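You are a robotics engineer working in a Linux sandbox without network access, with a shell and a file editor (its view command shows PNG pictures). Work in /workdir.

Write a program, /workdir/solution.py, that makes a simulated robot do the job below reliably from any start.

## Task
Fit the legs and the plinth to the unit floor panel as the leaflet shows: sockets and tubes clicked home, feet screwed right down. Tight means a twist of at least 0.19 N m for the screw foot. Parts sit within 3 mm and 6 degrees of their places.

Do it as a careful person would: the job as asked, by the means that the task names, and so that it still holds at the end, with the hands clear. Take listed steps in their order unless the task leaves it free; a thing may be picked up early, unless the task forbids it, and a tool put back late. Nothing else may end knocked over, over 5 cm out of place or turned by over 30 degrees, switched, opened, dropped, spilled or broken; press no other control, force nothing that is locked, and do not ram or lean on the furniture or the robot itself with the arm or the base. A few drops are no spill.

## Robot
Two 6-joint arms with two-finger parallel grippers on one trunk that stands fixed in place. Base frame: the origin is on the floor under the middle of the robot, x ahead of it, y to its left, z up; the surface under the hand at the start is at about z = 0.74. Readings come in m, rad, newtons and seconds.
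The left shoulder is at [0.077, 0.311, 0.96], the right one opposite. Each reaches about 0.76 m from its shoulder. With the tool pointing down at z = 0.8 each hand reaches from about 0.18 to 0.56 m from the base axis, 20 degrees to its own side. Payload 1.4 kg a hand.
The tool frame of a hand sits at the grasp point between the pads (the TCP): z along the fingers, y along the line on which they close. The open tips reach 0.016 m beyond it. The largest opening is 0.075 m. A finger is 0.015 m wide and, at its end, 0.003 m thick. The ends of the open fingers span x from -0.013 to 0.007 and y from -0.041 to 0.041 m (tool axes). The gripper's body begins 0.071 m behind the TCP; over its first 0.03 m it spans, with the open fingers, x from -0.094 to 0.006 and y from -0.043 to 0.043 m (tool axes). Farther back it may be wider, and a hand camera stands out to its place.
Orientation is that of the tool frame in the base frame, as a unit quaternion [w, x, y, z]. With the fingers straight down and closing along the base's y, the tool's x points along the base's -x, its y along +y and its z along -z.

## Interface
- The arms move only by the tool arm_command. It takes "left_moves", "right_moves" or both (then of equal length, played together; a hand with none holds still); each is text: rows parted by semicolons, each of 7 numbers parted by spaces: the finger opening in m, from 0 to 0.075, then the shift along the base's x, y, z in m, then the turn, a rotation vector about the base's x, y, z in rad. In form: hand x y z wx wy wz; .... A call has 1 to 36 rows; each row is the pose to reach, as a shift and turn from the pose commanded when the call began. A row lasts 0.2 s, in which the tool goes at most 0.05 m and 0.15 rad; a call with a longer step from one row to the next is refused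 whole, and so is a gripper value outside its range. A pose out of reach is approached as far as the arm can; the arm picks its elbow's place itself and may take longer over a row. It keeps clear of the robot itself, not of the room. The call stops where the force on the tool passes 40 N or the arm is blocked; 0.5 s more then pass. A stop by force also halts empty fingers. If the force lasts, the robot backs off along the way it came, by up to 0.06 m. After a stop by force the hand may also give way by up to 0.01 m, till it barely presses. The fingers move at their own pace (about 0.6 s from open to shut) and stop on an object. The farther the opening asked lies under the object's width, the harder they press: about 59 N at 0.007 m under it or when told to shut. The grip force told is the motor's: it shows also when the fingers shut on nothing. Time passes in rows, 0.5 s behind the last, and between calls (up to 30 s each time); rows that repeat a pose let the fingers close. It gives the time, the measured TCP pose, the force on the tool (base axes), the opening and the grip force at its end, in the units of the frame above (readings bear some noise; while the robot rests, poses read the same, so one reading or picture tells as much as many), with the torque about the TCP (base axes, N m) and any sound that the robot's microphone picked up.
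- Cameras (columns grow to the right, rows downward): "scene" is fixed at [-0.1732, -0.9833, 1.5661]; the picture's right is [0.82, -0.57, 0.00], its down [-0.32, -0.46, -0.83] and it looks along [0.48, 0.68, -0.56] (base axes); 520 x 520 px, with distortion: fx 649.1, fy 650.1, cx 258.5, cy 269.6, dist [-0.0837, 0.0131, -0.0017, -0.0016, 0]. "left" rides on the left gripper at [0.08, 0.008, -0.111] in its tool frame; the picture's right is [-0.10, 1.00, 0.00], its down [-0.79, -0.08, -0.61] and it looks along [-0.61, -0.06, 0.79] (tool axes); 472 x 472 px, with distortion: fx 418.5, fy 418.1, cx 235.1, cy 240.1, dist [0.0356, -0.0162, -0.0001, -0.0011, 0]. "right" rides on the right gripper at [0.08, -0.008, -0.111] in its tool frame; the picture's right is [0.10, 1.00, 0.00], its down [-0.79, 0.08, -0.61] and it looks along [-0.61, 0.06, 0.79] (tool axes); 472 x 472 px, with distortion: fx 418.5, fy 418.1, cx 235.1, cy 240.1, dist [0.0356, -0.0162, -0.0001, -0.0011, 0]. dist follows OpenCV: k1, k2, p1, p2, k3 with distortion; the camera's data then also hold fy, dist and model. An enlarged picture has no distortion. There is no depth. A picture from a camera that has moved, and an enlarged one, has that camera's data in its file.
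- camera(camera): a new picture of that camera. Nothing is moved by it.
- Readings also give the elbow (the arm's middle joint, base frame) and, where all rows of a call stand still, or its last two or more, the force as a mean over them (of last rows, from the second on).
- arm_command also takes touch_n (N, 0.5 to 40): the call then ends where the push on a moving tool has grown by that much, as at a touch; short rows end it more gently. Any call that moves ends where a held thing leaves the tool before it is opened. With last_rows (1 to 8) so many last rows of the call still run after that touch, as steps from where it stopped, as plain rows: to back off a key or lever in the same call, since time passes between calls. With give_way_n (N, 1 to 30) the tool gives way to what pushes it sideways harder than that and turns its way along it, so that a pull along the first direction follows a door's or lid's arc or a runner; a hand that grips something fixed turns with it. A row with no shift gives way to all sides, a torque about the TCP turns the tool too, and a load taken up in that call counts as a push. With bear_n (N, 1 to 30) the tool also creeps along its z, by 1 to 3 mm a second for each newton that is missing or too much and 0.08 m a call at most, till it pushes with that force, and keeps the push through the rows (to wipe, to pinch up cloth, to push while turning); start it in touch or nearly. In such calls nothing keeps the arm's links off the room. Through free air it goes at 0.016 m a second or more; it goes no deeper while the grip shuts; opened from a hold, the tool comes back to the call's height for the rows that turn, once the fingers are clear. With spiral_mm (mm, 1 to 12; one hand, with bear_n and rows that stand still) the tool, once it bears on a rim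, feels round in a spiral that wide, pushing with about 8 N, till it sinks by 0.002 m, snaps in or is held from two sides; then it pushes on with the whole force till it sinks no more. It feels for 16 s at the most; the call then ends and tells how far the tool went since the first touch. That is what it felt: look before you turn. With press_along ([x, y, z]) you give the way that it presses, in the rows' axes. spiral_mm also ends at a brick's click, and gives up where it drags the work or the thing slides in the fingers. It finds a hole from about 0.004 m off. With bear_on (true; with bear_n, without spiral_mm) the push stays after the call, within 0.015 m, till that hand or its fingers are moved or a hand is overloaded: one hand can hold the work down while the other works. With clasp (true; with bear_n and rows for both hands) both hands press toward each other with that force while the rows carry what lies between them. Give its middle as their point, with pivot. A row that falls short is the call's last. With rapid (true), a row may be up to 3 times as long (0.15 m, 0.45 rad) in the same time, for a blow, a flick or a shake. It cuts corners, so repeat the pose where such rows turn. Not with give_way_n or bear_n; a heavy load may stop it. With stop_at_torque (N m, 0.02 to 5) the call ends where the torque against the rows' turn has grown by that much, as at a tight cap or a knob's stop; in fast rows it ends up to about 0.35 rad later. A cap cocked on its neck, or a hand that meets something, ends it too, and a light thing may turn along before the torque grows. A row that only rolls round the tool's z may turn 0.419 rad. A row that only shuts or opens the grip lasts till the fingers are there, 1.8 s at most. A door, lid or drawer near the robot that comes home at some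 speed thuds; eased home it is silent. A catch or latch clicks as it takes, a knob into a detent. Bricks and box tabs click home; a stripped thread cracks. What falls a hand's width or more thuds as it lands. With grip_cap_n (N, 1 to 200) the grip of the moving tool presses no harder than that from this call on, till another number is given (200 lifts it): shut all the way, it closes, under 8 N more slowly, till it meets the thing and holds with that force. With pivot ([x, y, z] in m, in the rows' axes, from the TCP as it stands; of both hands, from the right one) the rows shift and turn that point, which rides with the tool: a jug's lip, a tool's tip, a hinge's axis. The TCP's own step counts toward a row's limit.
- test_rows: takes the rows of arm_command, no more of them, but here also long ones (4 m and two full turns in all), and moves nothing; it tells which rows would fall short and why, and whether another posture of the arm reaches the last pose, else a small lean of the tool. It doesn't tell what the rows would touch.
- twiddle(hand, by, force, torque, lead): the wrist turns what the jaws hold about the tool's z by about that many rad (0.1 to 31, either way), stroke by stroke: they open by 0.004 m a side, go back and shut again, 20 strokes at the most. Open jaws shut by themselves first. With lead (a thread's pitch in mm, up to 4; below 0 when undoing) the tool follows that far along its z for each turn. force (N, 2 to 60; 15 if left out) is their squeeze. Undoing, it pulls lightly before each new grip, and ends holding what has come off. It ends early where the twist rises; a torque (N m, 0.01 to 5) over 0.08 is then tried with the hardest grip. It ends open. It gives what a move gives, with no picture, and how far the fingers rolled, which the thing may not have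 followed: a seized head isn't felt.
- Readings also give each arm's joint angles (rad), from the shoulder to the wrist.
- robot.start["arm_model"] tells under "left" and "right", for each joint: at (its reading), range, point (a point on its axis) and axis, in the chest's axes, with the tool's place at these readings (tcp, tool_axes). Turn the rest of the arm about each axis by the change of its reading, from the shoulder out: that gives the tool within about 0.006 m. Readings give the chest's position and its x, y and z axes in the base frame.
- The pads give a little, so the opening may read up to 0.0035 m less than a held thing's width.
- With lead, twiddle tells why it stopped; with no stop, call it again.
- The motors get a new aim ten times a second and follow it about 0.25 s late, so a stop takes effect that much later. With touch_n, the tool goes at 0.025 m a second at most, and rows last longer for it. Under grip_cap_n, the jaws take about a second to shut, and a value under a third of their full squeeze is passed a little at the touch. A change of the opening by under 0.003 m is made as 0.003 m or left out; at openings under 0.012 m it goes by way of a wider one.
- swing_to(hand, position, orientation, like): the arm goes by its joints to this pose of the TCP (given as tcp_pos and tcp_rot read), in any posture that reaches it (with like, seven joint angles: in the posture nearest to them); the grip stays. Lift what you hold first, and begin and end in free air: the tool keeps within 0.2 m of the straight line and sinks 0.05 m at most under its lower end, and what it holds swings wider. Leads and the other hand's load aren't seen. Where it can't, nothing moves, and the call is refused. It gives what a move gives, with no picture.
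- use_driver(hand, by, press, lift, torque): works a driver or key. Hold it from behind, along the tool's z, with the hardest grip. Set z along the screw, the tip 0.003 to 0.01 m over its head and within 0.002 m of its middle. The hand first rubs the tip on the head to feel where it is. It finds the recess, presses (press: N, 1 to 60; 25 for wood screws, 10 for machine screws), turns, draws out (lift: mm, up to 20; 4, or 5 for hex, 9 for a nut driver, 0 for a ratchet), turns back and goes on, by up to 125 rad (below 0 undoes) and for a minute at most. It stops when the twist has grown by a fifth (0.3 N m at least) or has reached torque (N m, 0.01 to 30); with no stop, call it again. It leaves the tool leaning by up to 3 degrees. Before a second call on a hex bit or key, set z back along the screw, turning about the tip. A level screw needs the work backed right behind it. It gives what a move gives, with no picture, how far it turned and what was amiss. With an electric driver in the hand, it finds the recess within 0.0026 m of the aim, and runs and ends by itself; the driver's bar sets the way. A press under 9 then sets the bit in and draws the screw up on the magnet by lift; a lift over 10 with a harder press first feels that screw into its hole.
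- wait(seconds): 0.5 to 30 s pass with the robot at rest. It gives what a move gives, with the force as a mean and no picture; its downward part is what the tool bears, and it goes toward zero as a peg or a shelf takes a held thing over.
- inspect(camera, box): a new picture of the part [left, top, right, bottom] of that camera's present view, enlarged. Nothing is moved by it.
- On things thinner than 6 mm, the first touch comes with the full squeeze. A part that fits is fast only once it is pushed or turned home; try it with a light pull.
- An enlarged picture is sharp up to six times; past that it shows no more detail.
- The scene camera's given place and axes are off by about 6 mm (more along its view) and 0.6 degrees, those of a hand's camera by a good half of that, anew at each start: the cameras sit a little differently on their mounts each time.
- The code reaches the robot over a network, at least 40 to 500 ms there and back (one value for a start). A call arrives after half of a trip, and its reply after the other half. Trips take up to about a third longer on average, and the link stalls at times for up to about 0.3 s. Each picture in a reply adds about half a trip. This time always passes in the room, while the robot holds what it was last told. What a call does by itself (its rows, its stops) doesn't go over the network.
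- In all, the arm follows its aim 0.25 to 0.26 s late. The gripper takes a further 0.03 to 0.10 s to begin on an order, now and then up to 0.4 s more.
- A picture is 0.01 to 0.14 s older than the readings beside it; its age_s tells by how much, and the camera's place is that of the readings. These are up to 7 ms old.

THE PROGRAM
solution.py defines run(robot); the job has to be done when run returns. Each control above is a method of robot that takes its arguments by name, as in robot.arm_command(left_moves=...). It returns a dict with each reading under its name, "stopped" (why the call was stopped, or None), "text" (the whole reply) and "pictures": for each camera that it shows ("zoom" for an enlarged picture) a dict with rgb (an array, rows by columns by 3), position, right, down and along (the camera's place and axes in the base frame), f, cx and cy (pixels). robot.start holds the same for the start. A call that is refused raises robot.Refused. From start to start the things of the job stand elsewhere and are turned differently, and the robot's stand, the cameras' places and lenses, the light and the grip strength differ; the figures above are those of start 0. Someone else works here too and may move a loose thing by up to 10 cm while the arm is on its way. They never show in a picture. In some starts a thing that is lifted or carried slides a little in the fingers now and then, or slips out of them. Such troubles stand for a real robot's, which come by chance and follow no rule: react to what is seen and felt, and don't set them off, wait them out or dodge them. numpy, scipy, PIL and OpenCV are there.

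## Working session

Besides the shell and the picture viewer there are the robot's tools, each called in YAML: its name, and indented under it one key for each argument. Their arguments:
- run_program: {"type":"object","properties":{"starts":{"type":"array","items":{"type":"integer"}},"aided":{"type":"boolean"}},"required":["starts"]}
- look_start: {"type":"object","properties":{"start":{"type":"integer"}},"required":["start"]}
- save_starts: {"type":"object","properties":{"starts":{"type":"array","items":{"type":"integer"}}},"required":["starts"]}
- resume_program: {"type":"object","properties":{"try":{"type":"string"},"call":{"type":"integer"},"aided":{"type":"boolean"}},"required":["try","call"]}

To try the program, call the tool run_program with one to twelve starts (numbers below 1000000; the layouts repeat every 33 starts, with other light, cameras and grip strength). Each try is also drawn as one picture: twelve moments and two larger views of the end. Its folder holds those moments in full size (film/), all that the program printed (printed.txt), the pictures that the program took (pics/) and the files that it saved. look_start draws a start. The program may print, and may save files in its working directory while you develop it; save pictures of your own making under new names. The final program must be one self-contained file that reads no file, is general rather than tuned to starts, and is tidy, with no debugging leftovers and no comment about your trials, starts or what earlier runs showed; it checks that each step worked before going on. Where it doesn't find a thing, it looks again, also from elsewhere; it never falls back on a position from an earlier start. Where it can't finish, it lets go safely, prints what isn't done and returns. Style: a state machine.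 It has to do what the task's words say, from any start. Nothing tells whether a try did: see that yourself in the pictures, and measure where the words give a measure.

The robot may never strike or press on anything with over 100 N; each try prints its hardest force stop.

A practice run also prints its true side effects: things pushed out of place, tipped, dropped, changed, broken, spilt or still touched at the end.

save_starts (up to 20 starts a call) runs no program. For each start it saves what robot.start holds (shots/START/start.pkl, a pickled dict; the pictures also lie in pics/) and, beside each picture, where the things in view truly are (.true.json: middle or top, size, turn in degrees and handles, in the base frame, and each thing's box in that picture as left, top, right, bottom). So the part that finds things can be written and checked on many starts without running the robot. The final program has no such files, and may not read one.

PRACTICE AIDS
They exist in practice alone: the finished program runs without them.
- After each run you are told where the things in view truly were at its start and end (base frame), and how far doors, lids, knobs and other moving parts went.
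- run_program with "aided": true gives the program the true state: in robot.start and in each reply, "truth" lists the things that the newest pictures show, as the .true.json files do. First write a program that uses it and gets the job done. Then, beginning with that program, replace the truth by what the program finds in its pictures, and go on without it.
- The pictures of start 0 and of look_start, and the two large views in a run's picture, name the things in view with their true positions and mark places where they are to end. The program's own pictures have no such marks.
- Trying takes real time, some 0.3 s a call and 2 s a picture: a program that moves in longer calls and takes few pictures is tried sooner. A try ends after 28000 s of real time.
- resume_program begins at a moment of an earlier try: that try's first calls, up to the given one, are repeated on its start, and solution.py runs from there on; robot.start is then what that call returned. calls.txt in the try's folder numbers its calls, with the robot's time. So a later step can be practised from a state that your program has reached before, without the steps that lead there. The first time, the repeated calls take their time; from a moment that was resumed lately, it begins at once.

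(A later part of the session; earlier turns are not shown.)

```bash
cd /workdir; cat src/40_vision* src/45_finding*
```

```text
# ---------------------------------------------------------------- pictures

FINGER = np.array([(0.005, 0.0, 0.0165), (-0.011, 0.0, 0.0165), (0.005, 0.004, 0.0165), (-0.011, 0.004, 0.0165),
                   (0.008, 0.0, -0.071), (-0.066, 0.0, -0.071), (0.008, 0.028, -0.071), (-0.066, 0.028, -0.071)])
PALM = Piece((-94, 10), (-70, 70), (-101, -62)).corners


class View:
    """An undistorted picture with its camera's true pose; for a hand camera also what the hand hides."""

    def __init__(self, picture, arm=None, cast=0.3):
        self.rgb = cv2.GaussianBlur(np.ascontiguousarray(picture["rgb"][..., :3]), (0, 0), 0.7)
        self.focal, self.centre = picture["f"], np.array([picture["cx"], picture["cy"]])
        self.size = np.array(self.rgb.shape[1::-1])
        self.white = np.percentile(self.rgb[::4, ::4, :2].mean(-1), 90)
        self.pose, self.arm, self.cast = camera_pose(picture), arm, cast
        if arm:
            self.read = arm.solve(self.pose @ inverse(arm.given_mount))[0]
            self.lag, self.width = arm.lag.copy(), arm.width
            self.aim()

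    def aim(self):
        self.tool = self.arm.forward(self.arm.true(self.read, self.lag))
        self.pose = self.tool @ self.arm.mount

    def project(self, points):
        seen = (points - origin(self.pose)) @ self.pose[:3, :3]
        return self.centre + self.focal * seen[..., :2] / np.maximum(seen[..., 2:], 0.01)

    def ground(self, pixels, height):
        rays = np.c_[(pixels - self.centre) / self.focal, np.ones(len(pixels))] @ self.pose[:3, :3].T
        return origin(self.pose) + rays * (height - self.pose[2, 3]) / np.minimum(rays[:, 2:], -0.01)

    def sample(self, pixels, image=None, outside=0):
        image, pixels = self.rgb if image is None else image, pixels.astype(np.float32)
        return cv2.remap(image, pixels[..., 0], pixels[..., 1], cv2.INTER_LINEAR, borderValue=outside)

    def tones(self, rgb):
        """Brightness (the table has about 1) and warmth (the table has about 0, wood 0.45) of colours."""
        rgb = rgb.astype(np.float32)
        return (rgb[..., 0] + rgb[..., 1]) / (2 * self.white), np.log((rgb[..., 0] + 3) / (rgb[..., 2] + 3)) - self.cast

    def evidence(self, rgb, tone):
        """From 1 for colours of that tone to -1 for others."""
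        light, warmth = self.tones(rgb)
        if tone == "navy":
            return np.clip(6 * (-0.55 - warmth), -1, 1)
        if tone == "black":
            return np.clip(np.minimum(8 * (0.47 - light), 10 * np.minimum(0.2 - warmth, warmth + 0.6)), -1, 1)
        table = np.median(np.append(warmth[(light > 0.6) & (np.abs(warmth) < 0.2)], 0))
        return np.clip(np.minimum(20 * np.minimum(table - 0.07 - warmth, warmth + 0.55), 10 * (light - 0.3)), -1, 1)

    def paint(self, mask, corners):
        hull = cv2.convexHull(np.clip(self.project(corners), -2e4, 2e4).astype(np.float32))
        cv2.fillConvexPoly(mask, np.round(hull * 16).astype(np.int32), 255, shift=4)

    def silhouette(self, things):
        mask = np.zeros(self.rgb.shape[:2], np.uint8)
        for thing in things:
            if (thing.middle - origin(self.pose)) @ axis_of(self.pose, "z") > 0.03:
                for piece in thing.kind.pieces:
                    self.paint(mask, place(thing.pose, piece.corners))
        return mask

    def hidden(self, things=(), margin=4):
        """Where the hand, or one of the things, covers the picture."""
        mask = self.silhouette(things)
        if self.arm:
            finger = FINGER + (0, self.width / 2, 0)
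            for corners in (finger, finger * (1, -1, 1), PALM):
                self.paint(mask, place(self.tool, corners))
        return cv2.dilate(mask, np.ones((2 * margin + 1,) * 2, np.uint8))

    def would_show(self, pose, points, things):
        """Which points a picture like this one would show from another camera pose, with the things in the way."""
        pixels = self.project(place(self.pose @ inverse(pose), points))
        free = self.sample(pixels[None], self.hidden(margin=12), 255)[0] == 0
        free &= np.all((pixels > 15) & (pixels < self.size - 15), 1)
        lines = points[free, None] + np.linspace(0.05, 0.6, 24)[:, None] * (origin(pose) - points[free, None])
        for thing in things:
            local = place(inverse(thing.pose), lines.reshape(-1, 3)).reshape(lines.shape)
            clear = np.min([piece.distance(local) for piece in thing.kind.pieces], 0).min(1) > 0.008
            free[free], lines = clear, lines[clear]
        return free

    def outline(self, kind, pose, spacing=4):
        """Points (thing's frame) on the silhouette, their outward normals in the picture, and the edges' tones."""
        if kind.tone == "wood":
            return self.board_outline(kind, pose)
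        if len(kind.looks) > 1:
            return [np.concatenate(column) for column in zip(*[self.outline(part, pose) for part in kind.looks])]
        points, normals = [], []
        for piece in kind.pieces:
            pixels = self.project(place(pose, piece.corners))
            ring = cv2.convexHull(pixels.astype(np.float32), clockwise=False, returnPoints=False)[:, 0]
            ring = np.append(ring, ring[0])
            sides = np.diff(pixels[ring], axis=0)
            run = np.append(0, np.cumsum(norm(sides)))
            marks = np.arange(spacing / 2, run[-1], max(spacing, run[-1] / 160))
            points.append(np.array([np.interp(marks, run, column) for column in piece.corners[ring].T]).T)
            sides = sides[np.searchsorted(run, marks) - 1]
            normals.append(sides[:, ::-1] * (1, -1) / norm(sides)[:, None])
        points, normals = np.vstack(points), np.vstack(normals)
        beside = self.project(place(pose, points)) + 2.5 * normals
        free = self.sample(beside[None], self.silhouette([Thing(kind, pose)]), 255)[0] == 0
        return points[free], normals[free], np.full(free.sum(), kind.tone)

    def board_outline(self, kind, pose):
        """The top edges of a wooden board, and the rims of the panel's holes."""
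        half, eye = kind.pieces[0].half, place(inverse(pose), origin(self.pose)[None])[0]
        points, along, outward, tones = [], [], [], []
        for axis, sign in itertools.product((0, 1), (1, -1)):
            out, run = sign * np.eye(3)[axis], np.eye(3)[1 - axis]
            beyond = eye @ out - half[axis]
            banded = kind is PANEL and out[1] > 0
            if banded or not 0 < beyond < 0.03:
                points += list(out * half + np.linspace(-0.96, 0.96, 40)[:, None] * run * half)
                along, outward = along + [run] * 40, outward + [out] * 40
                tones += ["crease" if banded or beyond > 0 else "wood"] * 40
        for hole, angle in itertools.product(HOLES if kind is PANEL else (), np.arange(20) * np.pi / 10):
            spoke = np.array([np.cos(angle), np.sin(angle), 0])
            points.append(hole + HOLE_RADIUS * spoke)
            along, outward, tones = along + [np.cross(UP, spoke)], outward + [-spoke], tones + ["hole"]
        points = np.array(points)
        pixels, ahead, outside = (self.project(place(pose, points + 1e-4 * np.array(step))) for step in (0, along, outward))
        normals = (ahead - pixels)[:, ::-1] * (1, -1)
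        normals *= (np.sign(np.sum((outside - pixels) * normals, 1)) / (norm(normals) + 1e-12))[:, None]
        return points, normals, np.array(tones)

    def edges(self, pixels, normals, tones, reach, hidden):
        """How far along each normal an edge of that tone lies, and whether there is one within reach."""
        pitch = max(0.5, reach / 20)
        steps = pitch * np.arange(-int(reach / pitch) - 7, int(reach / pitch) + 8)
        lines = pixels[:, None] + steps[:, None] * normals[:, None]
        light, warmth = self.tones(self.sample(lines))
        covered = self.sample(lines, hidden, 255) > 0
        tint = light * (1 - np.exp(-warmth))
        light_in, warm_in, light_out, warm_out = light[:, :-12], warmth[:, :-12], light[:, 12:], warmth[:, 12:]
        dark_in, navy_out = (light_in < 0.5) & (warm_in < 0.15), (warm_out < warm_in - 0.2) & (warm_out < -0.4)
        styles = [(["black"], -light / 0.04, dark_in & (light_out > 1.3 * light_in)),
                  (["black"], tint / 0.06, dark_in & (warm_in > -0.5) & navy_out),
                  (["wood"], tint / 0.04, (warm_in > 0.25) & (warm_out < warm_in - 0.15) & (light_out > 0.4)),
                  (["crease", "hole"] if reach <= 8 else ["crease"], light / 0.05, warm_in > 0.25),
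                  (["grey"], -tint / 0.015, (warm_in < -0.07) & (warm_in > -0.55) & (warm_out > warm_in + 0.07)),
                  (["grey", "pale"], light / 0.04, (warm_in < 0) & (warm_out < warm_in - 0.08) & (warm_out < -0.3)),
                  (["navy"], -light / 0.05, (warm_in < -0.2) & (warm_out > np.maximum(warm_in + 0.12, -0.35)))]
        score = np.zeros(light_in.shape)
        for names, signal, likely in styles:
            score = np.maximum(score, (signal[:, 4:-8] - signal[:, 8:-4]) * likely * np.isin(tones, names)[:, None])
        score[covered[:, :-12] | covered[:, 12:] | covered[:, 6:-6]] = 0
        steps, rows = steps[6:-6], np.arange(len(pixels))
        best = np.argmax(score * np.exp(-0.5 * (steps / reach) ** 2), 1).clip(1, len(steps) - 2)
        before, peak, after = score[rows, best - 1], score[rows, best], score[rows, best + 1]
        fine = np.clip(0.5 * (before - after) / np.minimum(before - 2 * peak + after, -1e-9), -1, 1)
        offsets = steps[best] + pitch * fine
        return offsets, (peak > 1) & (np.abs(offsets) < reach), ~covered[:, len(steps) // 2 + 6]


class Fit:
    """The pose at which a thing's outline lies on the edges in some views.

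    spread: how far the start pose may be off, as shifts along and turns about the base's axes at the pivot.
    """

    def __init__(self, views, kind, start, spread, reaches=(12, 6, 3, 2), others=(), pivot=None):
        pivot = Thing(kind, start).middle if pivot is None else pivot
        spread, twist = np.array(spread, float), np.zeros(6)
        masks = [view.hidden(others) for view in views]
        self.pose, self.matched, self.share, self.information = start, 0, 0.0, np.zeros((6, 6))
        for reach in reaches:
            slopes, misses, shown = [np.zeros((0, 6))], [np.zeros(0)], 0
            for view, mask in zip(views, masks):
                points, normals, tones = view.outline(kind, self.pose)
                if len(points):
                    points = place(self.pose, points)
                    offsets, found, visible = view.edges(view.project(points), normals, tones, reach, mask)
                    slopes.append(self.slopes(view, points, normals, pivot + twist[:3])[found])
                    misses.append(offsets[found])
                    shown += visible.sum()
            slopes, misses, step = np.vstack(slopes) * spread, np.concatenate(misses), np.zeros(6)
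            scale = 0.3 + reach / 6
            for _ in range(4):
                weights = 0.25 / (scale ** 2 + (misses - slopes @ step) ** 2)
                normal = slopes.T @ (slopes * weights[:, None])
                step = np.linalg.solve(normal + np.eye(6), slopes.T @ (weights * misses) - twist / (spread + 1e-12))
            self.pose = twisted(self.pose, step * spread, pivot + twist[:3])
            twist += step * spread
            self.matched = int(np.sum(np.abs(misses - slopes @ step) < 1.2))
            self.share, self.shown = self.matched / max(shown, 20), shown
            self.information = normal / (np.outer(spread, spread) + 1e-24)
            self.doubt = np.sqrt(np.diag(np.linalg.inv(normal + np.eye(6)))) * spread

    @staticmethod
    def slopes(view, points, normals, pivot):
        """How far the points move along their normals in the picture, for each part of a twist."""
        seen = (points - origin(view.pose)) @ view.pose[:3, :3]
        push = np.c_[normals, -np.sum(normals * seen[:, :2], 1) / seen[:, 2]] * view.focal / seen[:, 2:]
        push = push @ view.pose[:3, :3].T
        return np.c_[push, np.cross(points - pivot, push)]


def best_fit(view, kind, start, spread, others=(), pivot=None):
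    """A Fit from close by, unless one from farther off explains clearly more of the picture."""
    near = Fit([view], kind, start, spread, (8, 4, 2, 2), others, pivot)
    far = [Fit([view], kind, start, 2.5 * np.array(spread), reaches + (16, 10, 6, 3, 2), others, pivot)
           for reaches in ((24,), (48, 36, 24))]
    return max([near] + far, key=lambda fit: fit.matched + 10 * (fit is near))


class Map:
    """A raster at some height over the table, onto which views are laid as if all they show lay at that height."""

    def __init__(self, cell, height, middle=(0.53, 0.0), half=(0.38, 0.8)):
        self.cell, self.height = cell, height
        self.xs, self.ys = (middle[k] + cell * np.arange(-round(half[k] / cell), round(half[k] / cell) + 1) for k in (0, 1))
        self.points = np.stack(np.meshgrid(self.xs, self.ys, height, indexing="ij"), -1)[:, :, 0]

    def lay(self, view, things=()):
        """The colours, and what is in sight."""
        pixels = view.project(self.points)
        return view.sample(pixels), view.sample(pixels, view.hidden(things), 255) == 0

    def shadow(self, view, things):
        """What the things cover, seen from the view."""
        mask, eye = np.zeros(self.points.shape[:2], np.uint8), origin(view.pose)
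        for thing in things:
            for piece in thing.kind.pieces:
                rays = place(thing.pose, piece.corners) - eye
                cells = (eye + rays * (self.height - eye[2]) / np.minimum(rays[:, 2:], -0.01) - self.points[0, 0]) / self.cell
                hull = cv2.convexHull(np.ascontiguousarray(cells[:, 1::-1], np.float32))
                cv2.fillConvexPoly(mask, np.round(hull * 16).astype(np.int32), 1, shift=4)
        return mask

    def match(self, evidence, half, turns):
        """Score and pose of the rectangle that has most evidence inside and least around it."""
        count = int((norm(half) + 0.02) / self.cell)
        x, y = np.meshgrid(*[self.cell * np.arange(-count, count + 1)] * 2, indexing="ij")
        best = (-np.inf, None)
        for turn in turns:
            beyond = np.maximum(np.abs(x * np.cos(turn) + y * np.sin(turn)) - half[0],
                                np.abs(y * np.cos(turn) - x * np.sin(turn)) - half[1])
            inside, rim = beyond < 0, (beyond > 0) & (beyond < 0.015)
            stencil = (0.7 * inside / inside.sum() - 0.3 * rim / rim.sum()).astype(np.float32)
            scores = cv2.filter2D(evidence.astype(np.float32), -1, stencil, borderType=cv2.BORDER_CONSTANT)
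            i, j = np.unravel_index(np.argmax(scores), scores.shape)
            if scores[i, j] > best[0]:
                best = (scores[i, j], shift(self.xs[i], self.ys[j]) @ spin("z", turn))
        return best

    def wood(self, views, things=()):
        """From 1 where the views show wood to -1 where they show bare table."""
        total, count = 0.0, 0.01
        for view in views:
            rgb, seen = self.lay(view, things)
            light, warmth = view.tones(rgb)
            telling = seen & (light > 0.35) & (warmth > -0.12)
            total, count = total + telling * np.clip((warmth - 0.22) * 8, -1, 1), count + telling
        return total / count


def colour_cast(views):
    """How warm the bare table looks to the camera of these views."""
    table, tones = Map(0.008, TABLE, (0.5, 0), (0.16, 0.5)), []
    for view in views:
        rgb, seen = table.lay(view)
        light, warmth = view.tones(rgb)
        tones.append(warmth[seen & (light > 0.55)] + view.cast)
    tones = np.concatenate(tones)
    levels = np.arange(-0.3, 0.9, 0.01)
    near = [np.mean(np.abs(tones[:, None] - levels - above) < within, 0) for above, within in ((0, 0.04), (0.47, 0.12))]
    return float(levels[np.argmax(near[0] * (near[1] + 0.02))])
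# ---------------------------------------------------------------- finding the loose things

SEARCHES = {"navy": (0.007, (0.06,), [PLINTH]), "black": (0.0025, (0.018, 0.07), [SOCKET, TUBE, FOOT]),
            "grey": (0.002, (0.011,), [CLIP])}
CLIP_HOLE = Kind("hole", None, [Drum(15, 14, 16)])


def find_boards(views, area, panel):
    """The wooden holders beside the panel, as boxes."""
    table = Map(0.004, TABLE + 0.02, *area)
    beside = PANEL.pieces[0].distance(place(inverse(panel), table.points)) > 0.008
    wood = cv2.morphologyEx((beside & (table.wood(views) > 0.2)).astype(np.uint8), cv2.MORPH_OPEN, np.ones((3, 3)))
    boards = []
    for contour in cv2.findContours(wood, cv2.RETR_EXTERNAL, cv2.CHAIN_APPROX_SIMPLE)[0]:
        (column, row), (wide, long), angle = cv2.minAreaRect(contour)
        x, y = 500 * table.cell * (np.array([long, wide]) + 1)
        if x * y > 400 and max(x, y) < 120:
            pose = shift(table.xs[0] + row * table.cell, table.ys[0] + column * table.cell, TABLE + 0.022) @ spin("z", -angle * DEG)
            if min(x, y) > 55:
                boards.append(Thing(HOLDER, Fit(views, HOLDER, pose, [0.005, 0.005, 0, 0, 0, 0.03], (10, 6, 4, 3)).pose))
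            else:
                boards.append(Thing(Kind("stand", "wood", [Piece((-x, x), (-y, y), (-22, 11))]), pose))
    return boards


def in_front(things, view, point):
    """The things, other than boards, that may hide the point in the view or be taken for what stands there."""
    eye = origin(view.pose)
    return [thing for thing in things if thing.kind.tone in ("black", "grey") or thing.kind is PLATFORM
            or thing.kind is PLINTH and norm(thing.middle - eye) < norm(point - eye) + 0.05]


def spots_of(tone, views, area, things):
    """Points at which most views show that tone, the clearest first."""
    cell, heights, _ = SEARCHES[tone]
    spots = []
    for height in heights:
        table, total, count = Map(1.6 * cell, TABLE + height, *area), 0.0, 1.0
        for view in views:
            rgb, seen = table.lay(view, in_front(things, view, origin(view.pose)))
            weight = seen * np.minimum(0.45 / norm(table.points - origin(view.pose)), 1.3) ** 3
            total, count = total + weight * view.evidence(rgb, tone), count + weight
        votes = (total / count).astype(np.float32)
        votes = cv2.GaussianBlur(np.maximum(votes, 0), (0, 0), 3.5 if tone == "grey" else 2)
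        peaks = (votes == cv2.dilate(votes, np.ones((11, 11)))) & (votes > (0.08 if tone == "grey" else 0.3))
        spots += list(zip(votes[peaks], table.points[peaks]))
    return [point for _, point in sorted(spots, key=lambda spot: -spot[0])]


def best_views(views, points, things, count=5):
    """The nearest views that show most of the points, from different sides."""
    solid, middle = [thing for thing in things if thing.kind is PLINTH], points.mean(0)
    shares = [view.would_show(view.pose, points, solid).mean() for view in views]
    chosen, rays = [], []
    for share, view in sorted(zip(shares, views), key=lambda pair: norm(middle - origin(pair[1].pose)) - 0.5 * pair[0]):
        ray = (middle - origin(view.pose)) / norm(middle - origin(view.pose))
        if len(chosen) < count and share > 0.4 and all(ray @ other < np.cos(8 * DEG) for other in rays):
            chosen, rays = chosen + [view], rays + [ray]
    return chosen


def floors_at(point, things):
    """The heights of what a thing near the point may lie on: the table, or the top of a board."""
    floors, inside = [], False
    for board in (thing for thing in things if thing.kind.tone == "wood"):
        beyond = np.max(np.abs(place(inverse(board.pose), point[None])[0, :2]) - board.kind.pieces[0].half[:2])
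        floors, inside = floors + [board.pose[2, 3]] * int(beyond < 0.01), inside or beyond < -0.02
    return floors + [TABLE] * (not inside)


def guesses(kind, point, floors):
    """The ways in which a thing of that kind may lie at the point, each as a list of its turns."""
    for floor, tilt in itertools.product(floors, kind.rests):
        turns = {PLINTH: range(-140, -39, 5), CLIP: range(0, 360, 15)}.get(kind, [0])
        if tilt % 180:
            turns = range(0, 180, 12) if kind is TUBE else range(0, 360, 20)
        yield [Thing(kind, kind.resting(*point[:2], floor, turn * DEG, tilt * DEG)) for turn in turns]
        if floor > TABLE and not tilt and kind in (SOCKET, FOOT):
            yield [Thing(kind, kind.resting(*point[:2], floor - 2 * kind.pieces[0].half[2]))]


def freedom(thing, far=0.01):
    """How far a thing that lies still may be off its pose, for a Fit."""
    turns = thing.kind.tone != "black" or 0.2 < lean_of(thing.pose) < np.pi - 0.2
    return [far, far, 0.002, 0.015, 0.015, 0.12 * turns]


def agreement(thing, views, things):
    """The share of a thing's outline that lies on edges in the views, each of which may be a little off."""
    fits = [Fit([view], thing.kind, thing.pose, [0.004, 0.004, 0.002] + [0.01] * 3, (14, 8, 4, 3),
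                in_front(things, view, thing.middle)) for view in views]
    return sum(fit.matched for fit in fits) / max(sum(fit.shown for fit in fits), 80)


def identify(tone, point, views, things):
    """The thing of that tone at the point, and how well it agrees with the views."""
    cell, _, kinds = SEARCHES[tone]
    views = best_views(views, point + cell * np.array(list(itertools.product((-6, 6), (-14, 0, 14), (0,)))), things)
    patch, layers = Map(cell, point[2], point, (48 * cell,) * 2), []
    for view in views:
        rgb, seen = patch.lay(view, in_front(things, view, point))
        layers.append(np.pad(seen * view.evidence(rgb, tone), 14).astype(np.float32))
    leeway = np.ones((2 * round(0.005 / cell) + 1,) * 2)

    def matched(guess):
        scores = 0.0
        for view, layer in zip(views, layers):
            stencil = patch.shadow(view, [guess]).astype(np.float32)
            if guess.kind is CLIP:
                stencil *= 1 - patch.shadow(view, [Thing(CLIP_HOLE, guess.pose)])
            slant = (view.pose[2, 3] - point[2]) / norm(origin(view.pose) - point)
            own = slant * cv2.matchTemplate(layer, stencil, cv2.TM_CCORR)
            scores = scores + 0.2 * own + 0.8 * cv2.dilate(own, leeway)
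        by = (np.array(np.unravel_index(np.argmax(scores), scores.shape)) - 14) * cell
        return scores.max(), Thing(guess.kind, moved(guess.pose, (*by, 0)))

    ranked = []
    for kind in kinds * (len(views) > 1):
        for turns in guesses(kind, point, floors_at(point, things)):
            ranked += sorted(map(matched, turns), key=lambda entry: -entry[0])[:1 + (len(kinds) == 1)]
    ranked.sort(key=lambda entry: -entry[0])
    best = (0.0, None)
    for score, thing in ranked[:5]:
        if score > max(0.85 * ranked[0][0], 30):
            near = [other for other in things if other.kind.tone == "black" and norm(other.middle - point) < 0.2]
            reaches = (40, 30, 20, 14, 10, 6) if thing.kind is PLINTH else (10, 6)
            thing.pose = Fit(views, thing.kind, thing.pose, freedom(thing, 4 * cell), reaches, near).pose
            best = max(best, (agreement(thing, views, things) * score / ranked[0][0], thing), key=lambda b: b[0])
    return best


def overlaps(thing, things):
    points = place(thing.pose, np.array([piece.centre for piece in thing.kind.pieces]))
    return any(piece.distance(place(inverse(other.pose), points)).min() < 0.006
               for other in things if other.kind.tone in ("black", "grey", "navy") for piece in other.kind.pieces)


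def find_things(views, area, known, wanted):
    """The things in an area (middle and half size) beside the known ones; wanted: at most so many of each kind."""
    found = []
    for tone, (_, _, kinds) in SEARCHES.items():
        def lacking(kind):
            return wanted.get(kind, 0) > sum(thing.kind is kind for thing in found)

        for least in (0.75, 0.6, 0.3 if tone == "navy" else 0.42):
            for point in spots_of(tone, views, area, known + found)[:24] if any(map(lacking, kinds)) else ():
                if any(map(lacking, kinds)) and not overlaps(Thing(CLIP_HOLE, shift(*point - 0.015 * UP)), known + found):
                    quality, thing = identify(tone, point, views, known + found)
                    if quality > least and lacking(thing.kind) and not overlaps(thing, known + found):
                        found.append(thing)
    return found


def tell_ends(tube, views, things):
    """Votes on which end of the tube is the open one, dark inside. Returns whether its pose had to be reversed."""
    inside = 0.004 * np.column_stack(grid(range(-2, 3), range(-2, 3), [0]))
    for view, (sign, length) in itertools.product(views, ((1, 0.1), (-1, 0.0))):
        end = origin(tube.pose @ shift(z=length))
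        ray = origin(view.pose) - end
        facing = sign * ray @ axis_of(tube.pose, "z") / norm(ray)
        if facing > 0.3 and view.would_show(view.pose, end[None], things)[0]:
            fit = Fit([view], TUBE, tube.pose, [0.004, 0.004, 0.002, 0.02, 0.02, 0.02], (14, 8, 4, 2))
            light = view.tones(view.sample(view.project(place(fit.pose @ shift(z=length), inside))[None]))[0]
            darkness = np.clip((0.13 - np.percentile(light, 30)) / 0.04, -0.5, 1)
            tube.vote += sign * darkness * facing / norm(ray) * (fit.share > 0.5)
    say("  ends", tube.middle.round(2), round(tube.vote, 1))  # dev
    reversed_ = tube.vote < 0
    if reversed_:
        tube.pose, tube.vote = tube.pose @ shift(z=0.1) @ spin("x", np.pi), -tube.vote
    return reversed_
```

```bash
cd /workdir; cat src/50_planner* src/55_grips* src/60_rig*
```

```text
# ---------------------------------------------------------------- keeping clear

def hand_balls():
    """Balls that cover the shut fingers, the gripper and its camera: centres, radii, and the side each opens to."""
    back, across = grid([0, 0.08, 0.17, 0.28, 0.42, 0.58, 0.76, 0.93], [0, 0.5, 1])
    radius = 0.0018 + 0.007 * back
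    finger = np.c_[0.006 - radius - across * (0.018 + 0.054 * back - 2 * radius), radius, 0.0142 - 0.085 * back, radius]
    finger = np.vstack([finger, finger[back > 0.4] + np.outer(back[back > 0.4], (0, 0.01, 0, 0))])
    x, y = grid([-0.08, -0.056, -0.032, -0.008], [-0.031, 0, 0.031])
    rest = np.vstack([np.c_[x, y, np.full(12, -0.086), np.full(12, 0.022)], (-0.044, 0, -0.125, 0.04),
                      (-0.044, 0, -0.165, 0.04), (0.092, 0, -0.126, 0.027), (0.055, 0, -0.132, 0.012), (0.02, 0, -0.138, 0.012)])
    balls = np.vstack([finger, finger * (1, -1, 1, 1), rest])
    return balls[:, :3], balls[:, 3], np.repeat([1, -1, 0], [len(finger), len(finger), len(rest)])


BALLS, RADII, JAW_SIDES = hand_balls()


def arm_balls(links):
    """Centres of balls along the wrist and forearm."""
    elbow, joint, wrist = (origin(links[k]) for k in (2, 3, 4))
    motor = wrist + 0.06 * axis_of(links[3], "z")
    return np.stack([motor, joint, (2 * joint + elbow) / 3, (joint + 2 * elbow) / 3, elbow], -2)


def room_around(points, radii, things):
    """The least distance of each set of balls from the table and the things."""
    least = np.minimum((points[..., 2] - radii).min(-1) - TABLE, 0.05)
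    for thing in things:
        near = norm(points - thing.middle) - radii < thing.kind.radius + least[..., None]
        if near.any():
            local = place(inverse(thing.pose), points[near])
            gaps = np.full(near.shape, np.inf)
            gaps[near] = np.min([piece.distance(local) for piece in thing.kind.pieces], 0)
            least = np.minimum(least, (gaps - radii).min(-1))
    return least


def clearance(arm, joints, things, opening=None, load=None):
    """How far the arm, and the load (a thing in the tool's frame), keep from everything; 0.05 at most."""
    links = arm.links(joints)
    opening = np.asarray(arm.span if opening is None else opening)
    points = [place(links[-1], BALLS + opening[..., None, None] * np.outer(JAW_SIDES, (0, 0.5, 0))), arm_balls(links)]
    if load:
        points.append(place(links[-1] @ load.pose, load.kind.skin))
    points = np.concatenate(points, -2)
    return room_around(points, np.pad(np.append(RADII, [0.05] * 5), (0, points.shape[-2] - len(RADII) - 5)), things)


def arm_as_thing(arm):
    links = arm.links(arm.joints)
    centres = np.vstack([place(links[-1], np.array([(-0.02, 0, -0.04), (-0.04, 0, -0.13), (0.07, 0, -0.12)])),
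                         arm_balls(links)]) * 1000
    return Thing(Kind("other arm", None, [Drum(65, z - 65, z + 65, x, y) for x, y, z in centres]), shift())


def joint_line(arm, corners, step=0.04):
    """Joint angles along straight pieces between the corners, without the first."""
    path = []
    for start, end in zip(corners[:-1], corners[1:]):
        tools = arm.forward(np.linspace(start, end, 6))
        steps = between(tools[:-1], tools[1:])
        count = int(5 * max(norm(steps[:, :3]).max(), 0.33 * norm(steps[:, 3:]).max()) / step) + 1
        path.append(np.linspace(start, end, count + 1)[1:])
    return np.vstack(path)


def route(arm, goal, things, margin=0.018):
    """A path of joint angles to the goal that keeps clear of the things, or None."""
    start = arm.joints
    ends = clearance(arm, np.array([start, goal]), things, load=arm.load)
    places = origin(arm.forward(np.array([start, goal])))

    def is_clear(corners):
        path = joint_line(arm, corners, 0.012)
        away = norm(origin(arm.forward(path))[:, None] - places)
        needed = np.minimum(margin, (ends - 0.002 + 0.15 * away).min(1))
        return np.all(clearance(arm, path, things, load=arm.load) > needed)

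    def raised(joints, by):
        """The hand that much higher, drawn in and tilted as far as it takes."""
        tool, outward = arm.forward(joints), spin("z", joints[0])
        for inward, tilt in sorted(itertools.product((0, 0.03, 0.07, 0.14), np.arange(0, 0.9, 0.15)),
                                   key=lambda pair: pair[0] + pair[1] / 4):
            twist = np.r_[by * UP - inward * axis_of(outward, "x"), -tilt * axis_of(outward, "y")]
            found, room = arm.solve(twisted(tool, twist, origin(tool)))
            if room > 0.02:
                return found
        return joints

    if is_clear([start, goal]):
        return joint_line(arm, [start, goal])
    rises = (0, 0.04, 0.08, 0.13, 0.19, 0.26)
    tops = [[raised(end, by) if by else end for by in rises] for end in (start, goal)]
    for i, j in sorted(itertools.product(range(len(rises)), repeat=2), key=sum)[1:]:
        if is_clear([start, tops[0][i], tops[1][j], goal]):
            return joint_line(arm, [start, tops[0][i], tops[1][j], goal])
    for _ in range(60):
        i, j = CHANCE.integers(0, 4, 2)
        via = np.clip((tops[0][4] + tops[1][4]) / 2 + CHANCE.normal(0, 0.35, 6), LOWEST + 0.15, HIGHEST - 0.15)
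        if is_clear([start, tops[0][i], via, tops[1][j], goal]):
            return joint_line(arm, [start, tops[0][i], via, tops[1][j], goal])
    return None


def viewpoints(arm, points, distances, things, count=1500, pixel=(0.0, -0.15), margin=0.03):
    """Free postures, drawn by lot, whose hand camera looks at one of the points."""
    aims = np.atleast_2d(points)[CHANCE.integers(0, len(np.atleast_2d(points)), count)]
    bearing = np.arctan2(aims[:, 1] - arm.base[1], aims[:, 0] - arm.base[0])
    tools = (pointing(bearing + CHANCE.uniform(-0.9, 0.9, count), CHANCE.uniform(-0.5, 0.7, count))
             @ spin("z", CHANCE.uniform(-1.3, 1.3, count)))
    cameras = tools @ arm.mount
    sights = cameras[:, :3, :3] @ np.append(pixel, 1)
    tools = moved(tools, aims - sights * CHANCE.uniform(*distances, (count, 1)) - origin(cameras))
    joints, room = arm.solve(tools)
    joints = joints[room > 0.08]
    return joints[clearance(arm, joints, things, load=arm.load) > margin]
# ---------------------------------------------------------------- grips, and the moves that bring a part to its seat

PAD = np.array([-0.003, 0.0, 0.008])
YAWS = spin("z", np.arange(0, 360, 10) * DEG)
LIFT = 0.02
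HOVER = 0.008
FUSSY = 5.0


def across(heights, tilts, width):
    """Grips that close across a thing's axis at these heights, and the thing's width at each."""
    heights, tilts = np.broadcast_arrays(heights, tilts)
    return shift(z=heights) @ pointing(0, tilts * DEG) @ shift(*-PAD), np.full(len(tilts), width)


def grips_on(kind):
    """Tool poses in a thing's frame (turns about its axis by styles); for each style the thing's width there, and the
    style in which it is held once the fingers have shut."""
    gentle, steep, under = np.arange(-40, 61, 5), np.arange(70, 121, 10), np.arange(130, 231, 10)
    raised = 0.003 * np.minimum(np.abs(gentle) / 25, 1)
    if kind is SOCKET:
        families = [across(0.0225 + raised, gentle, 0.042), across(0.016, np.r_[steep, -steep, -50, -60], 0.042),
                    across(0.004, under, 0.056)]
    elif kind is TUBE:
        families = [across(*grid([0.025, 0.05, 0.075], np.arange(0, 360, 10)), 0.032)]
    elif kind is CLIP:
        families = [across(0.0115 + raised, gentle, 0.042)]
    else:
        tilts, rolls = grid([64, 70, 90], [-90, 90])
        by_the_rim = (shift(-0.027, 0, np.where(tilts < 90, 0.041, 0.033)) @ pointing(0, tilts * DEG)
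                      @ spin("z", rolls * DEG) @ shift(0.003, 0, np.where(tilts < 90, -0.003, -0.007)))
        families = [across(0.032, np.r_[gentle, steep, -steep, -50, -60], 0.055), across(0.028, under, 0.055),
                    (by_the_rim, np.full(6, 0.013))]
    poses, widths = (np.concatenate(column) for column in zip(*families))
    held = np.arange(len(widths))
    if kind is FOOT:
        held[-6:] = np.tile(held[-2:], 3)
    return YAWS[:, None] @ poses, widths, held


GRIPS = {kind: grips_on(kind) for kind in SEATS}


def opening_for(width):
    return np.clip(width + 0.022, 0.05, OPEN)


def way_out(tools, rise):
    """The tool poses straight above (behind, if one finger is under the thing), and farther out, to look from."""
    back = UP - axis_of(tools, "z")
    risen = moved(tools, rise * np.where(np.abs(tools[..., 2, 1:2]) > 0.85, back - UP, UP))
    return risen, moved(risen, 0.04 * back / np.maximum(norm(back), 0.1)[..., None])


def effort(arm, tools, rise, things, openings, fussy=1.0):
    """How awkward it is to work at the tool poses and to come and go; infinite where it can't be done."""
    costs = np.full(tools.shape[:-2], np.inf)
    able = (arm.solve(tools)[1] > 0.03) & (tools[..., 2, 2] < 0)
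    tools, openings = tools[able], np.broadcast_to(openings, able.shape)[able]
    joints, room = arm.solve(np.array([tools, *way_out(tools, rise)]))
    room, gap = room.min(0), clearance(arm, joints, things, openings).min(0)
    cost = (fussy * (lean_of(tools @ spin("x", np.pi)) ** 2 + 3 * tools[:, 2, 1] ** 2) + 0.1 * norm(joints[0, :, 4:]) ** 2
            + 0.03 / np.maximum(room, 0.01) + 2 * np.maximum(1 - gap / 0.008, 0) ** 2)
    costs[able] = np.where((room > 0.03) & (gap > 0.001), cost, np.inf)
    return costs


class Station:
    """A pose at which a part is taken or left, with the effort of each grip (arms by turns by styles).

    Where it is cramped, the fingers open only a little wider than the part and may brush its neighbours.
    """

    def __init__(self, arms, part, things, final=False, cramped=False):
        self.pose, self.final = part.pose, final
        rise, fussy = (SEATS[part.kind][1] + HOVER, FUSSY) if final else (LIFT, 1.0)
        grips, widths, held = GRIPS[part.kind]
        self.openings = widths + 0.011 if cramped else opening_for(widths)
        self.taking = np.array([effort(arm, part.pose @ grips, rise, things + [part],
                                       self.openings - 0.006 * cramped, fussy) for arm in arms])
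        self.leaving = self.taking if part.kind is CLIP else self.taking.min(1, keepdims=True)[..., held]


class Move:
    """The easiest way to bring a part from one station to another in one grip."""

    def __init__(self, arms, part, start, end):
        costs = start.taking + end.leaving
        hand, turn, style = np.unravel_index(np.argmin(costs), costs.shape)
        grips, widths, held = GRIPS[part.kind]
        self.grip, self.hold = grips[turn, style], grips[turn, held[style]]
        self.width, self.opening = widths[style], start.openings[style]
        self.cost, self.arm, self.part, self.goal, self.final = costs.min(), arms[hand], part, end.pose, end.final


def free_spots(arms, panel, things):
    """A few places on the panel and on the table where there is room to leave a part."""
    x, y = grid(np.arange(-0.14, 0.2, 0.02), np.arange(-0.6, 0.61, 0.02))
    spots = np.c_[x + panel[0, 3], y + panel[1, 3], np.full(len(x), TABLE)]
    inward = np.min(PANEL.pieces[0].half[:2] - np.abs(place(inverse(panel), spots)[:, :2]), 1)
    spots[inward > 0.055, 2] = panel[2, 3]
    room = np.full(len(spots), 0.09)
    for thing in things:
        heights = (0.005, 0.03) if thing.kind is not PANEL else (0.012,)
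        gaps = np.min([piece.distance(place(inverse(thing.pose), spots + height * UP))
                       for piece in thing.kind.pieces for height in heights], 0)
        room = np.minimum(room, np.where((thing.kind is PANEL) & (inward > 0.055), 1, gaps))
    room[norm(spots[:, None] - place(panel, HOLES)).min(1) < 0.045] = 0
    wishes = [(0.4, 0.0)] + [arm.base[:2] + (out, 0) for arm in arms for out in (0.3, 0.48)]
    best = {int(np.argmax(np.where(room > 0.04, 4 * room - norm(spots[:, :2] - wish), -9))) for wish in wishes}
    return [spots[k] for k in sorted(best) if room[k] > 0.04]


def rests_at(kind, spots, tilts):
    """Poses in which a part may be left at the spots."""
    return [kind.resting(*spot, turn * DEG, tilt * DEG) for spot in spots for tilt in tilts
            for turn in (range(0, 360, 60) if kind is CLIP or tilt % 180 else [0])]


def plan_move(arms, parts, seat, panel, things, cramped=False):
    """The first move of the easiest way to bring one of the parts to the seat, by way of rests where need be."""
    kind = parts[0].kind
    goal = Station(arms, Thing(kind, seat), things, final=True)
    starts = [Station(arms, part, [thing for thing in things if thing is not part], cramped=cramped) for part in parts]
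    stations, onward, ways = [goal], [0.0], []
    spots = free_spots(arms, panel, things)
    for tilts, enough in (((), 0.0), ((0,), 1.8), (kind.rests[1:-1] or kind.rests[1:], 4.0)):
        if ways and ways[0][0] < goal.leaving.min() + enough:
            break
        stations += [Station(arms, Thing(kind, pose), things) for pose in rests_at(kind, spots, tilts)]
        steps = np.array([[np.min(start.taking + end.leaving) + 0.7 for end in stations] for start in stations])
        onward = np.append(0, np.full(len(stations) - 1, np.inf))
        for _ in range(3):
            onward = np.minimum(onward, (steps + onward).min(1))
        moves = [(Move(arms, part, start, end), rest) for part, start in zip(parts, starts) for end, rest in zip(stations, onward)]
        ways = sorted(((move.cost + rest, move) for move, rest in moves if move.cost + rest < np.inf), key=lambda way: way[0])
    if cramped and not ways:
        raise Setback(f"no {kind.name} can be brought to its seat")
    return ways[0][1] if ways else plan_move(arms, parts, seat, panel, things, True)
# ---------------------------------------------------------------- moving and looking

class Rig:
    """Both arms with their cameras, and what is known of the things around them."""

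    def __init__(self, robot):
        self.robot = robot
        self.arms = [Arm(name, robot.start) for name in ("right", "left")]
        self.casts = {"right": 0.3, "left": 0.3, "scene": 0.3}
        self.frames = {name: picture["rgb"].shape[:2] for name, picture in robot.start["pictures"].items()}
        self.latest = {}
        self.panel, self.clicks = None, 0
        self.things = [Thing(PLATFORM, shift())]

    def other(self, arm):
        return self.arms[1 - self.arms.index(arm)]

    def obstacles(self, *left_out):
        return [thing for thing in self.things if thing not in left_out]

    def loose(self, kind):
        return [thing for thing in self.things if thing.kind is kind and thing.seat is None]

    def fitted(self, kind=None, hole=None):
        return [thing for thing in self.things if thing.seat and kind in (None, thing.kind) and hole in (None, thing.seat[1])]

    def seat(self, kind, hole):
        return self.panel.pose @ (PLINTH_SEAT if kind is PLINTH else shift(*HOLES[hole] + SEATS[kind][0] * UP))

    def place_panel(self, pose):
        """Takes a new pose of the panel, and with it of all that is fitted to it."""
        change = pose @ inverse(self.panel.pose)
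        for thing in [self.panel] + self.fitted():
            thing.pose = change @ thing.pose

    def resting(self, arm):
        return np.array([0.45 * arm.side, -0.2, 0.25, 1.35, 0, 0])

    def park(self, arm):
        if np.abs(arm.joints - self.resting(arm)).max() > 0.2:
            self.travel(arm, self.resting(arm), hold=0, alone=False)

    def move(self, paths, hold=2, **options):
        reply = drive(self.robot, paths, hold, **options)
        self.clicks += "snap" in reply["text"] or "click" in reply["text"]
        for arm in paths:
            if arm.load and arm.width < arm.held_width - 0.005:
                where, arm.load = origin(arm.tool), None
                raise Setback(f"a part slipped out of the {arm.name} hand", where)
        return reply

    def slide(self, arm, *tools, step=0.012, hold=2):
        """Goes straight from pose to pose."""
        path = np.vstack([glide(start, end, step) for start, end in zip((arm.tool,) + tools, tools)])
        return self.move({arm: arm.solve(path)[0]}, hold)

    def back_off(self, arm):
        """Draws the hand away from what it is close to."""
        arm.push = None
        tools = way_out(arm.tool, LIFT)
        if clearance(arm, arm.joints, self.things, load=arm.load) < 0.015 and arm.solve(np.array(tools))[1].min() > 0:
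            self.slide(arm, *tools)

    def set_jaws(self, openings, **options):
        for arm, opening in openings.items():
            arm.opening = opening
        reply = self.robot.arm_command(**{arm.name + "_moves": as_rows(arm.opening, np.zeros((1, 6))) for arm in openings},
                                       **options)
        for arm in openings:
            aim = arm.aim
            arm.note(reply)
            arm.lag = (aim - arm.read) / arm.band(arm.read)

    def travel(self, arm, goal, hold=2, alone=True):
        """Goes to the joint angles through free air."""
        if alone:
            self.park(self.other(arm))
        for _ in range(3):
            path = route(arm, goal, self.things + [arm_as_thing(self.other(arm))])
            if path is None:
                raise Setback(f"no free way for the {arm.name} arm")
            if not self.move({arm: path}, hold)["stopped"]:
                return
        raise Setback(f"the {arm.name} arm was stopped on its way")

    def settle(self, arm, tool, within=0.0007):
        """Nudges the arm until the tool is at the pose."""
        for _ in range(3):
            miss = between(arm.tool, tool)
            if norm(miss[:3]) < within and norm(miss[3:]) < 12 * within:
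                break
            self.move({arm: arm.solve(tool)[0]})

    def look(self, arm=None, box=None):
        """A picture by the arm's camera, or by the scene camera."""
        name = arm.name if arm else "scene"
        rows, columns = self.frames[name]
        reply = self.robot.inspect(camera=name, box=box or [0, 0, columns, rows])
        self.latest[name] = View(reply["pictures"]["zoom"], arm, self.casts[name])
        return self.latest[name]

    def tour(self, arm, postures):
        """A picture from each posture, nearest first."""
        postures, views = list(postures), []
        while postures:
            goal = postures.pop(int(np.argmin([norm(joints - arm.joints) for joints in postures])))
            self.travel(arm, goal)
            views.append(self.look(arm))
        return views

    def peer(self, arm, points, distances):
        """A picture from a free posture that shows as many of the points as can be."""
        things = self.things + [arm_as_thing(self.other(arm))]
        postures = viewpoints(arm, points, distances, things, 4000, margin=0.015)[:150]
        solid = [thing for thing in self.things if thing.kind.tone in ("black", "navy")] + things[-1:]
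        merits = [self.latest[arm.name].would_show(arm.forward(joints) @ arm.mount, points, solid).mean()
                  - 0.02 * norm(joints - arm.joints) for joints in postures]
        if not merits:
            raise Setback(f"no place to look from for the {arm.name} hand")
        self.travel(arm, postures[np.argmax(merits)], alone=not self.other(arm).load)
        return self.look(arm)

    def sweep(self, arm):
        """Pictures of the table ahead of the arm, from heights that are safe whatever stands there."""
        postures = []
        for bearing, out in itertools.product((-40, -10, 20), (0.24, 0.4)):
            tools = (shift(*arm.base[:2], 0.955) @ spin("z", bearing * DEG * arm.side) @ shift(out)
                     @ pointing(0, np.arange(-0.4, 0.5, 0.05)))
            joints, room = arm.solve(tools)
            postures.append(joints[np.argmax(room > 0.08)])
        return self.tour(arm, postures)

    def cover(self, points, views, times, arms, worth=0.015, farthest=0.55):
        """More pictures, until each of the points has been seen from so many sides, or no picture is worth while."""
        options = [(view.arm, None, view.pose, view) for view in views]
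        for arm in arms:
            sample = self.latest[arm.name]
            near = points[norm(points - arm.base) < 0.85]
            postures = viewpoints(arm, near, (0.22, farthest - 0.05), self.things, margin=0.015)[:250] if len(near) else []
            options += [(arm, joints, arm.forward(joints) @ arm.mount, sample) for joints in postures]
        rays = np.array([points - origin(pose) for _, _, pose, _ in options])
        solid = [thing for thing in self.things if thing.kind in (PLINTH, TUBE)]
        seen = np.array([sample.would_show(pose, points, solid) for _, _, pose, sample in options]) & (norm(rays) < farthest)
        rays, fresh, counts, chosen = rays / norm(rays)[..., None], seen.copy(), np.zeros(len(points)), []
        for turn in range(len(views) + 20):
            gains = fresh @ np.maximum(times - counts, 0)
            best = turn if turn < len(views) else int(np.argmax(gains))
            if turn >= len(views):
                if gains[best] <= worth * len(points):
                    break
                chosen.append(options[best])
            counts += fresh[best]
            fresh &= ~(seen[best] & (np.sum(rays * rays[best], -1) > np.cos(15 * DEG)))
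        return [view for arm in arms for view in self.tour(arm, [joints for own, joints, _, _ in chosen if own is arm])]

    def find_panel(self, arms):
        """Takes the panel's pose afresh from wide views."""
        half, views = PANEL.pieces[0].half[:2], []
        table = Map(0.004, TABLE + 0.018, origin(self.panel.pose), (0.33, 0.33))
        for around, times in ((0.0, 1), (0.1, 2)):
            points = np.column_stack(grid(*np.linspace(-half - around, half + around, 6).T, [0]))
            views += self.cover(place(self.panel.pose, points), views, times, arms, 0.08)
            rough = table.match(table.wood(views), half, heading(self.panel.pose) + np.arange(-40, 41, 2) * DEG)[1]
            rough = moved(rough, table.height * UP)
            legs = [Thing(part.kind, rough @ inverse(self.panel.pose) @ part.pose) for part in self.fitted()]
            found = Thing(PANEL, Fit(views, PANEL, rough, [0.01, 0.01, 0, 0, 0, 0.04], (16, 10, 6, 4, 3), legs).pose)
            say("  find_panel", len(views), (between(self.panel.pose, found.pose) * 1e3).round(1), round(agreement(found, views, legs), 2))  # dev
            for view in views: keep(f"wide{views.index(view)}", view, [found])  # dev
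            if agreement(found, views, legs) > 0.45:
                return self.place_panel(found.pose)
        raise Setback("the panel is not in sight")

    def balance(self, name, views):
        self.casts[name] = colour_cast(views)
        for view in views:
            view.cast = self.casts[name]
```

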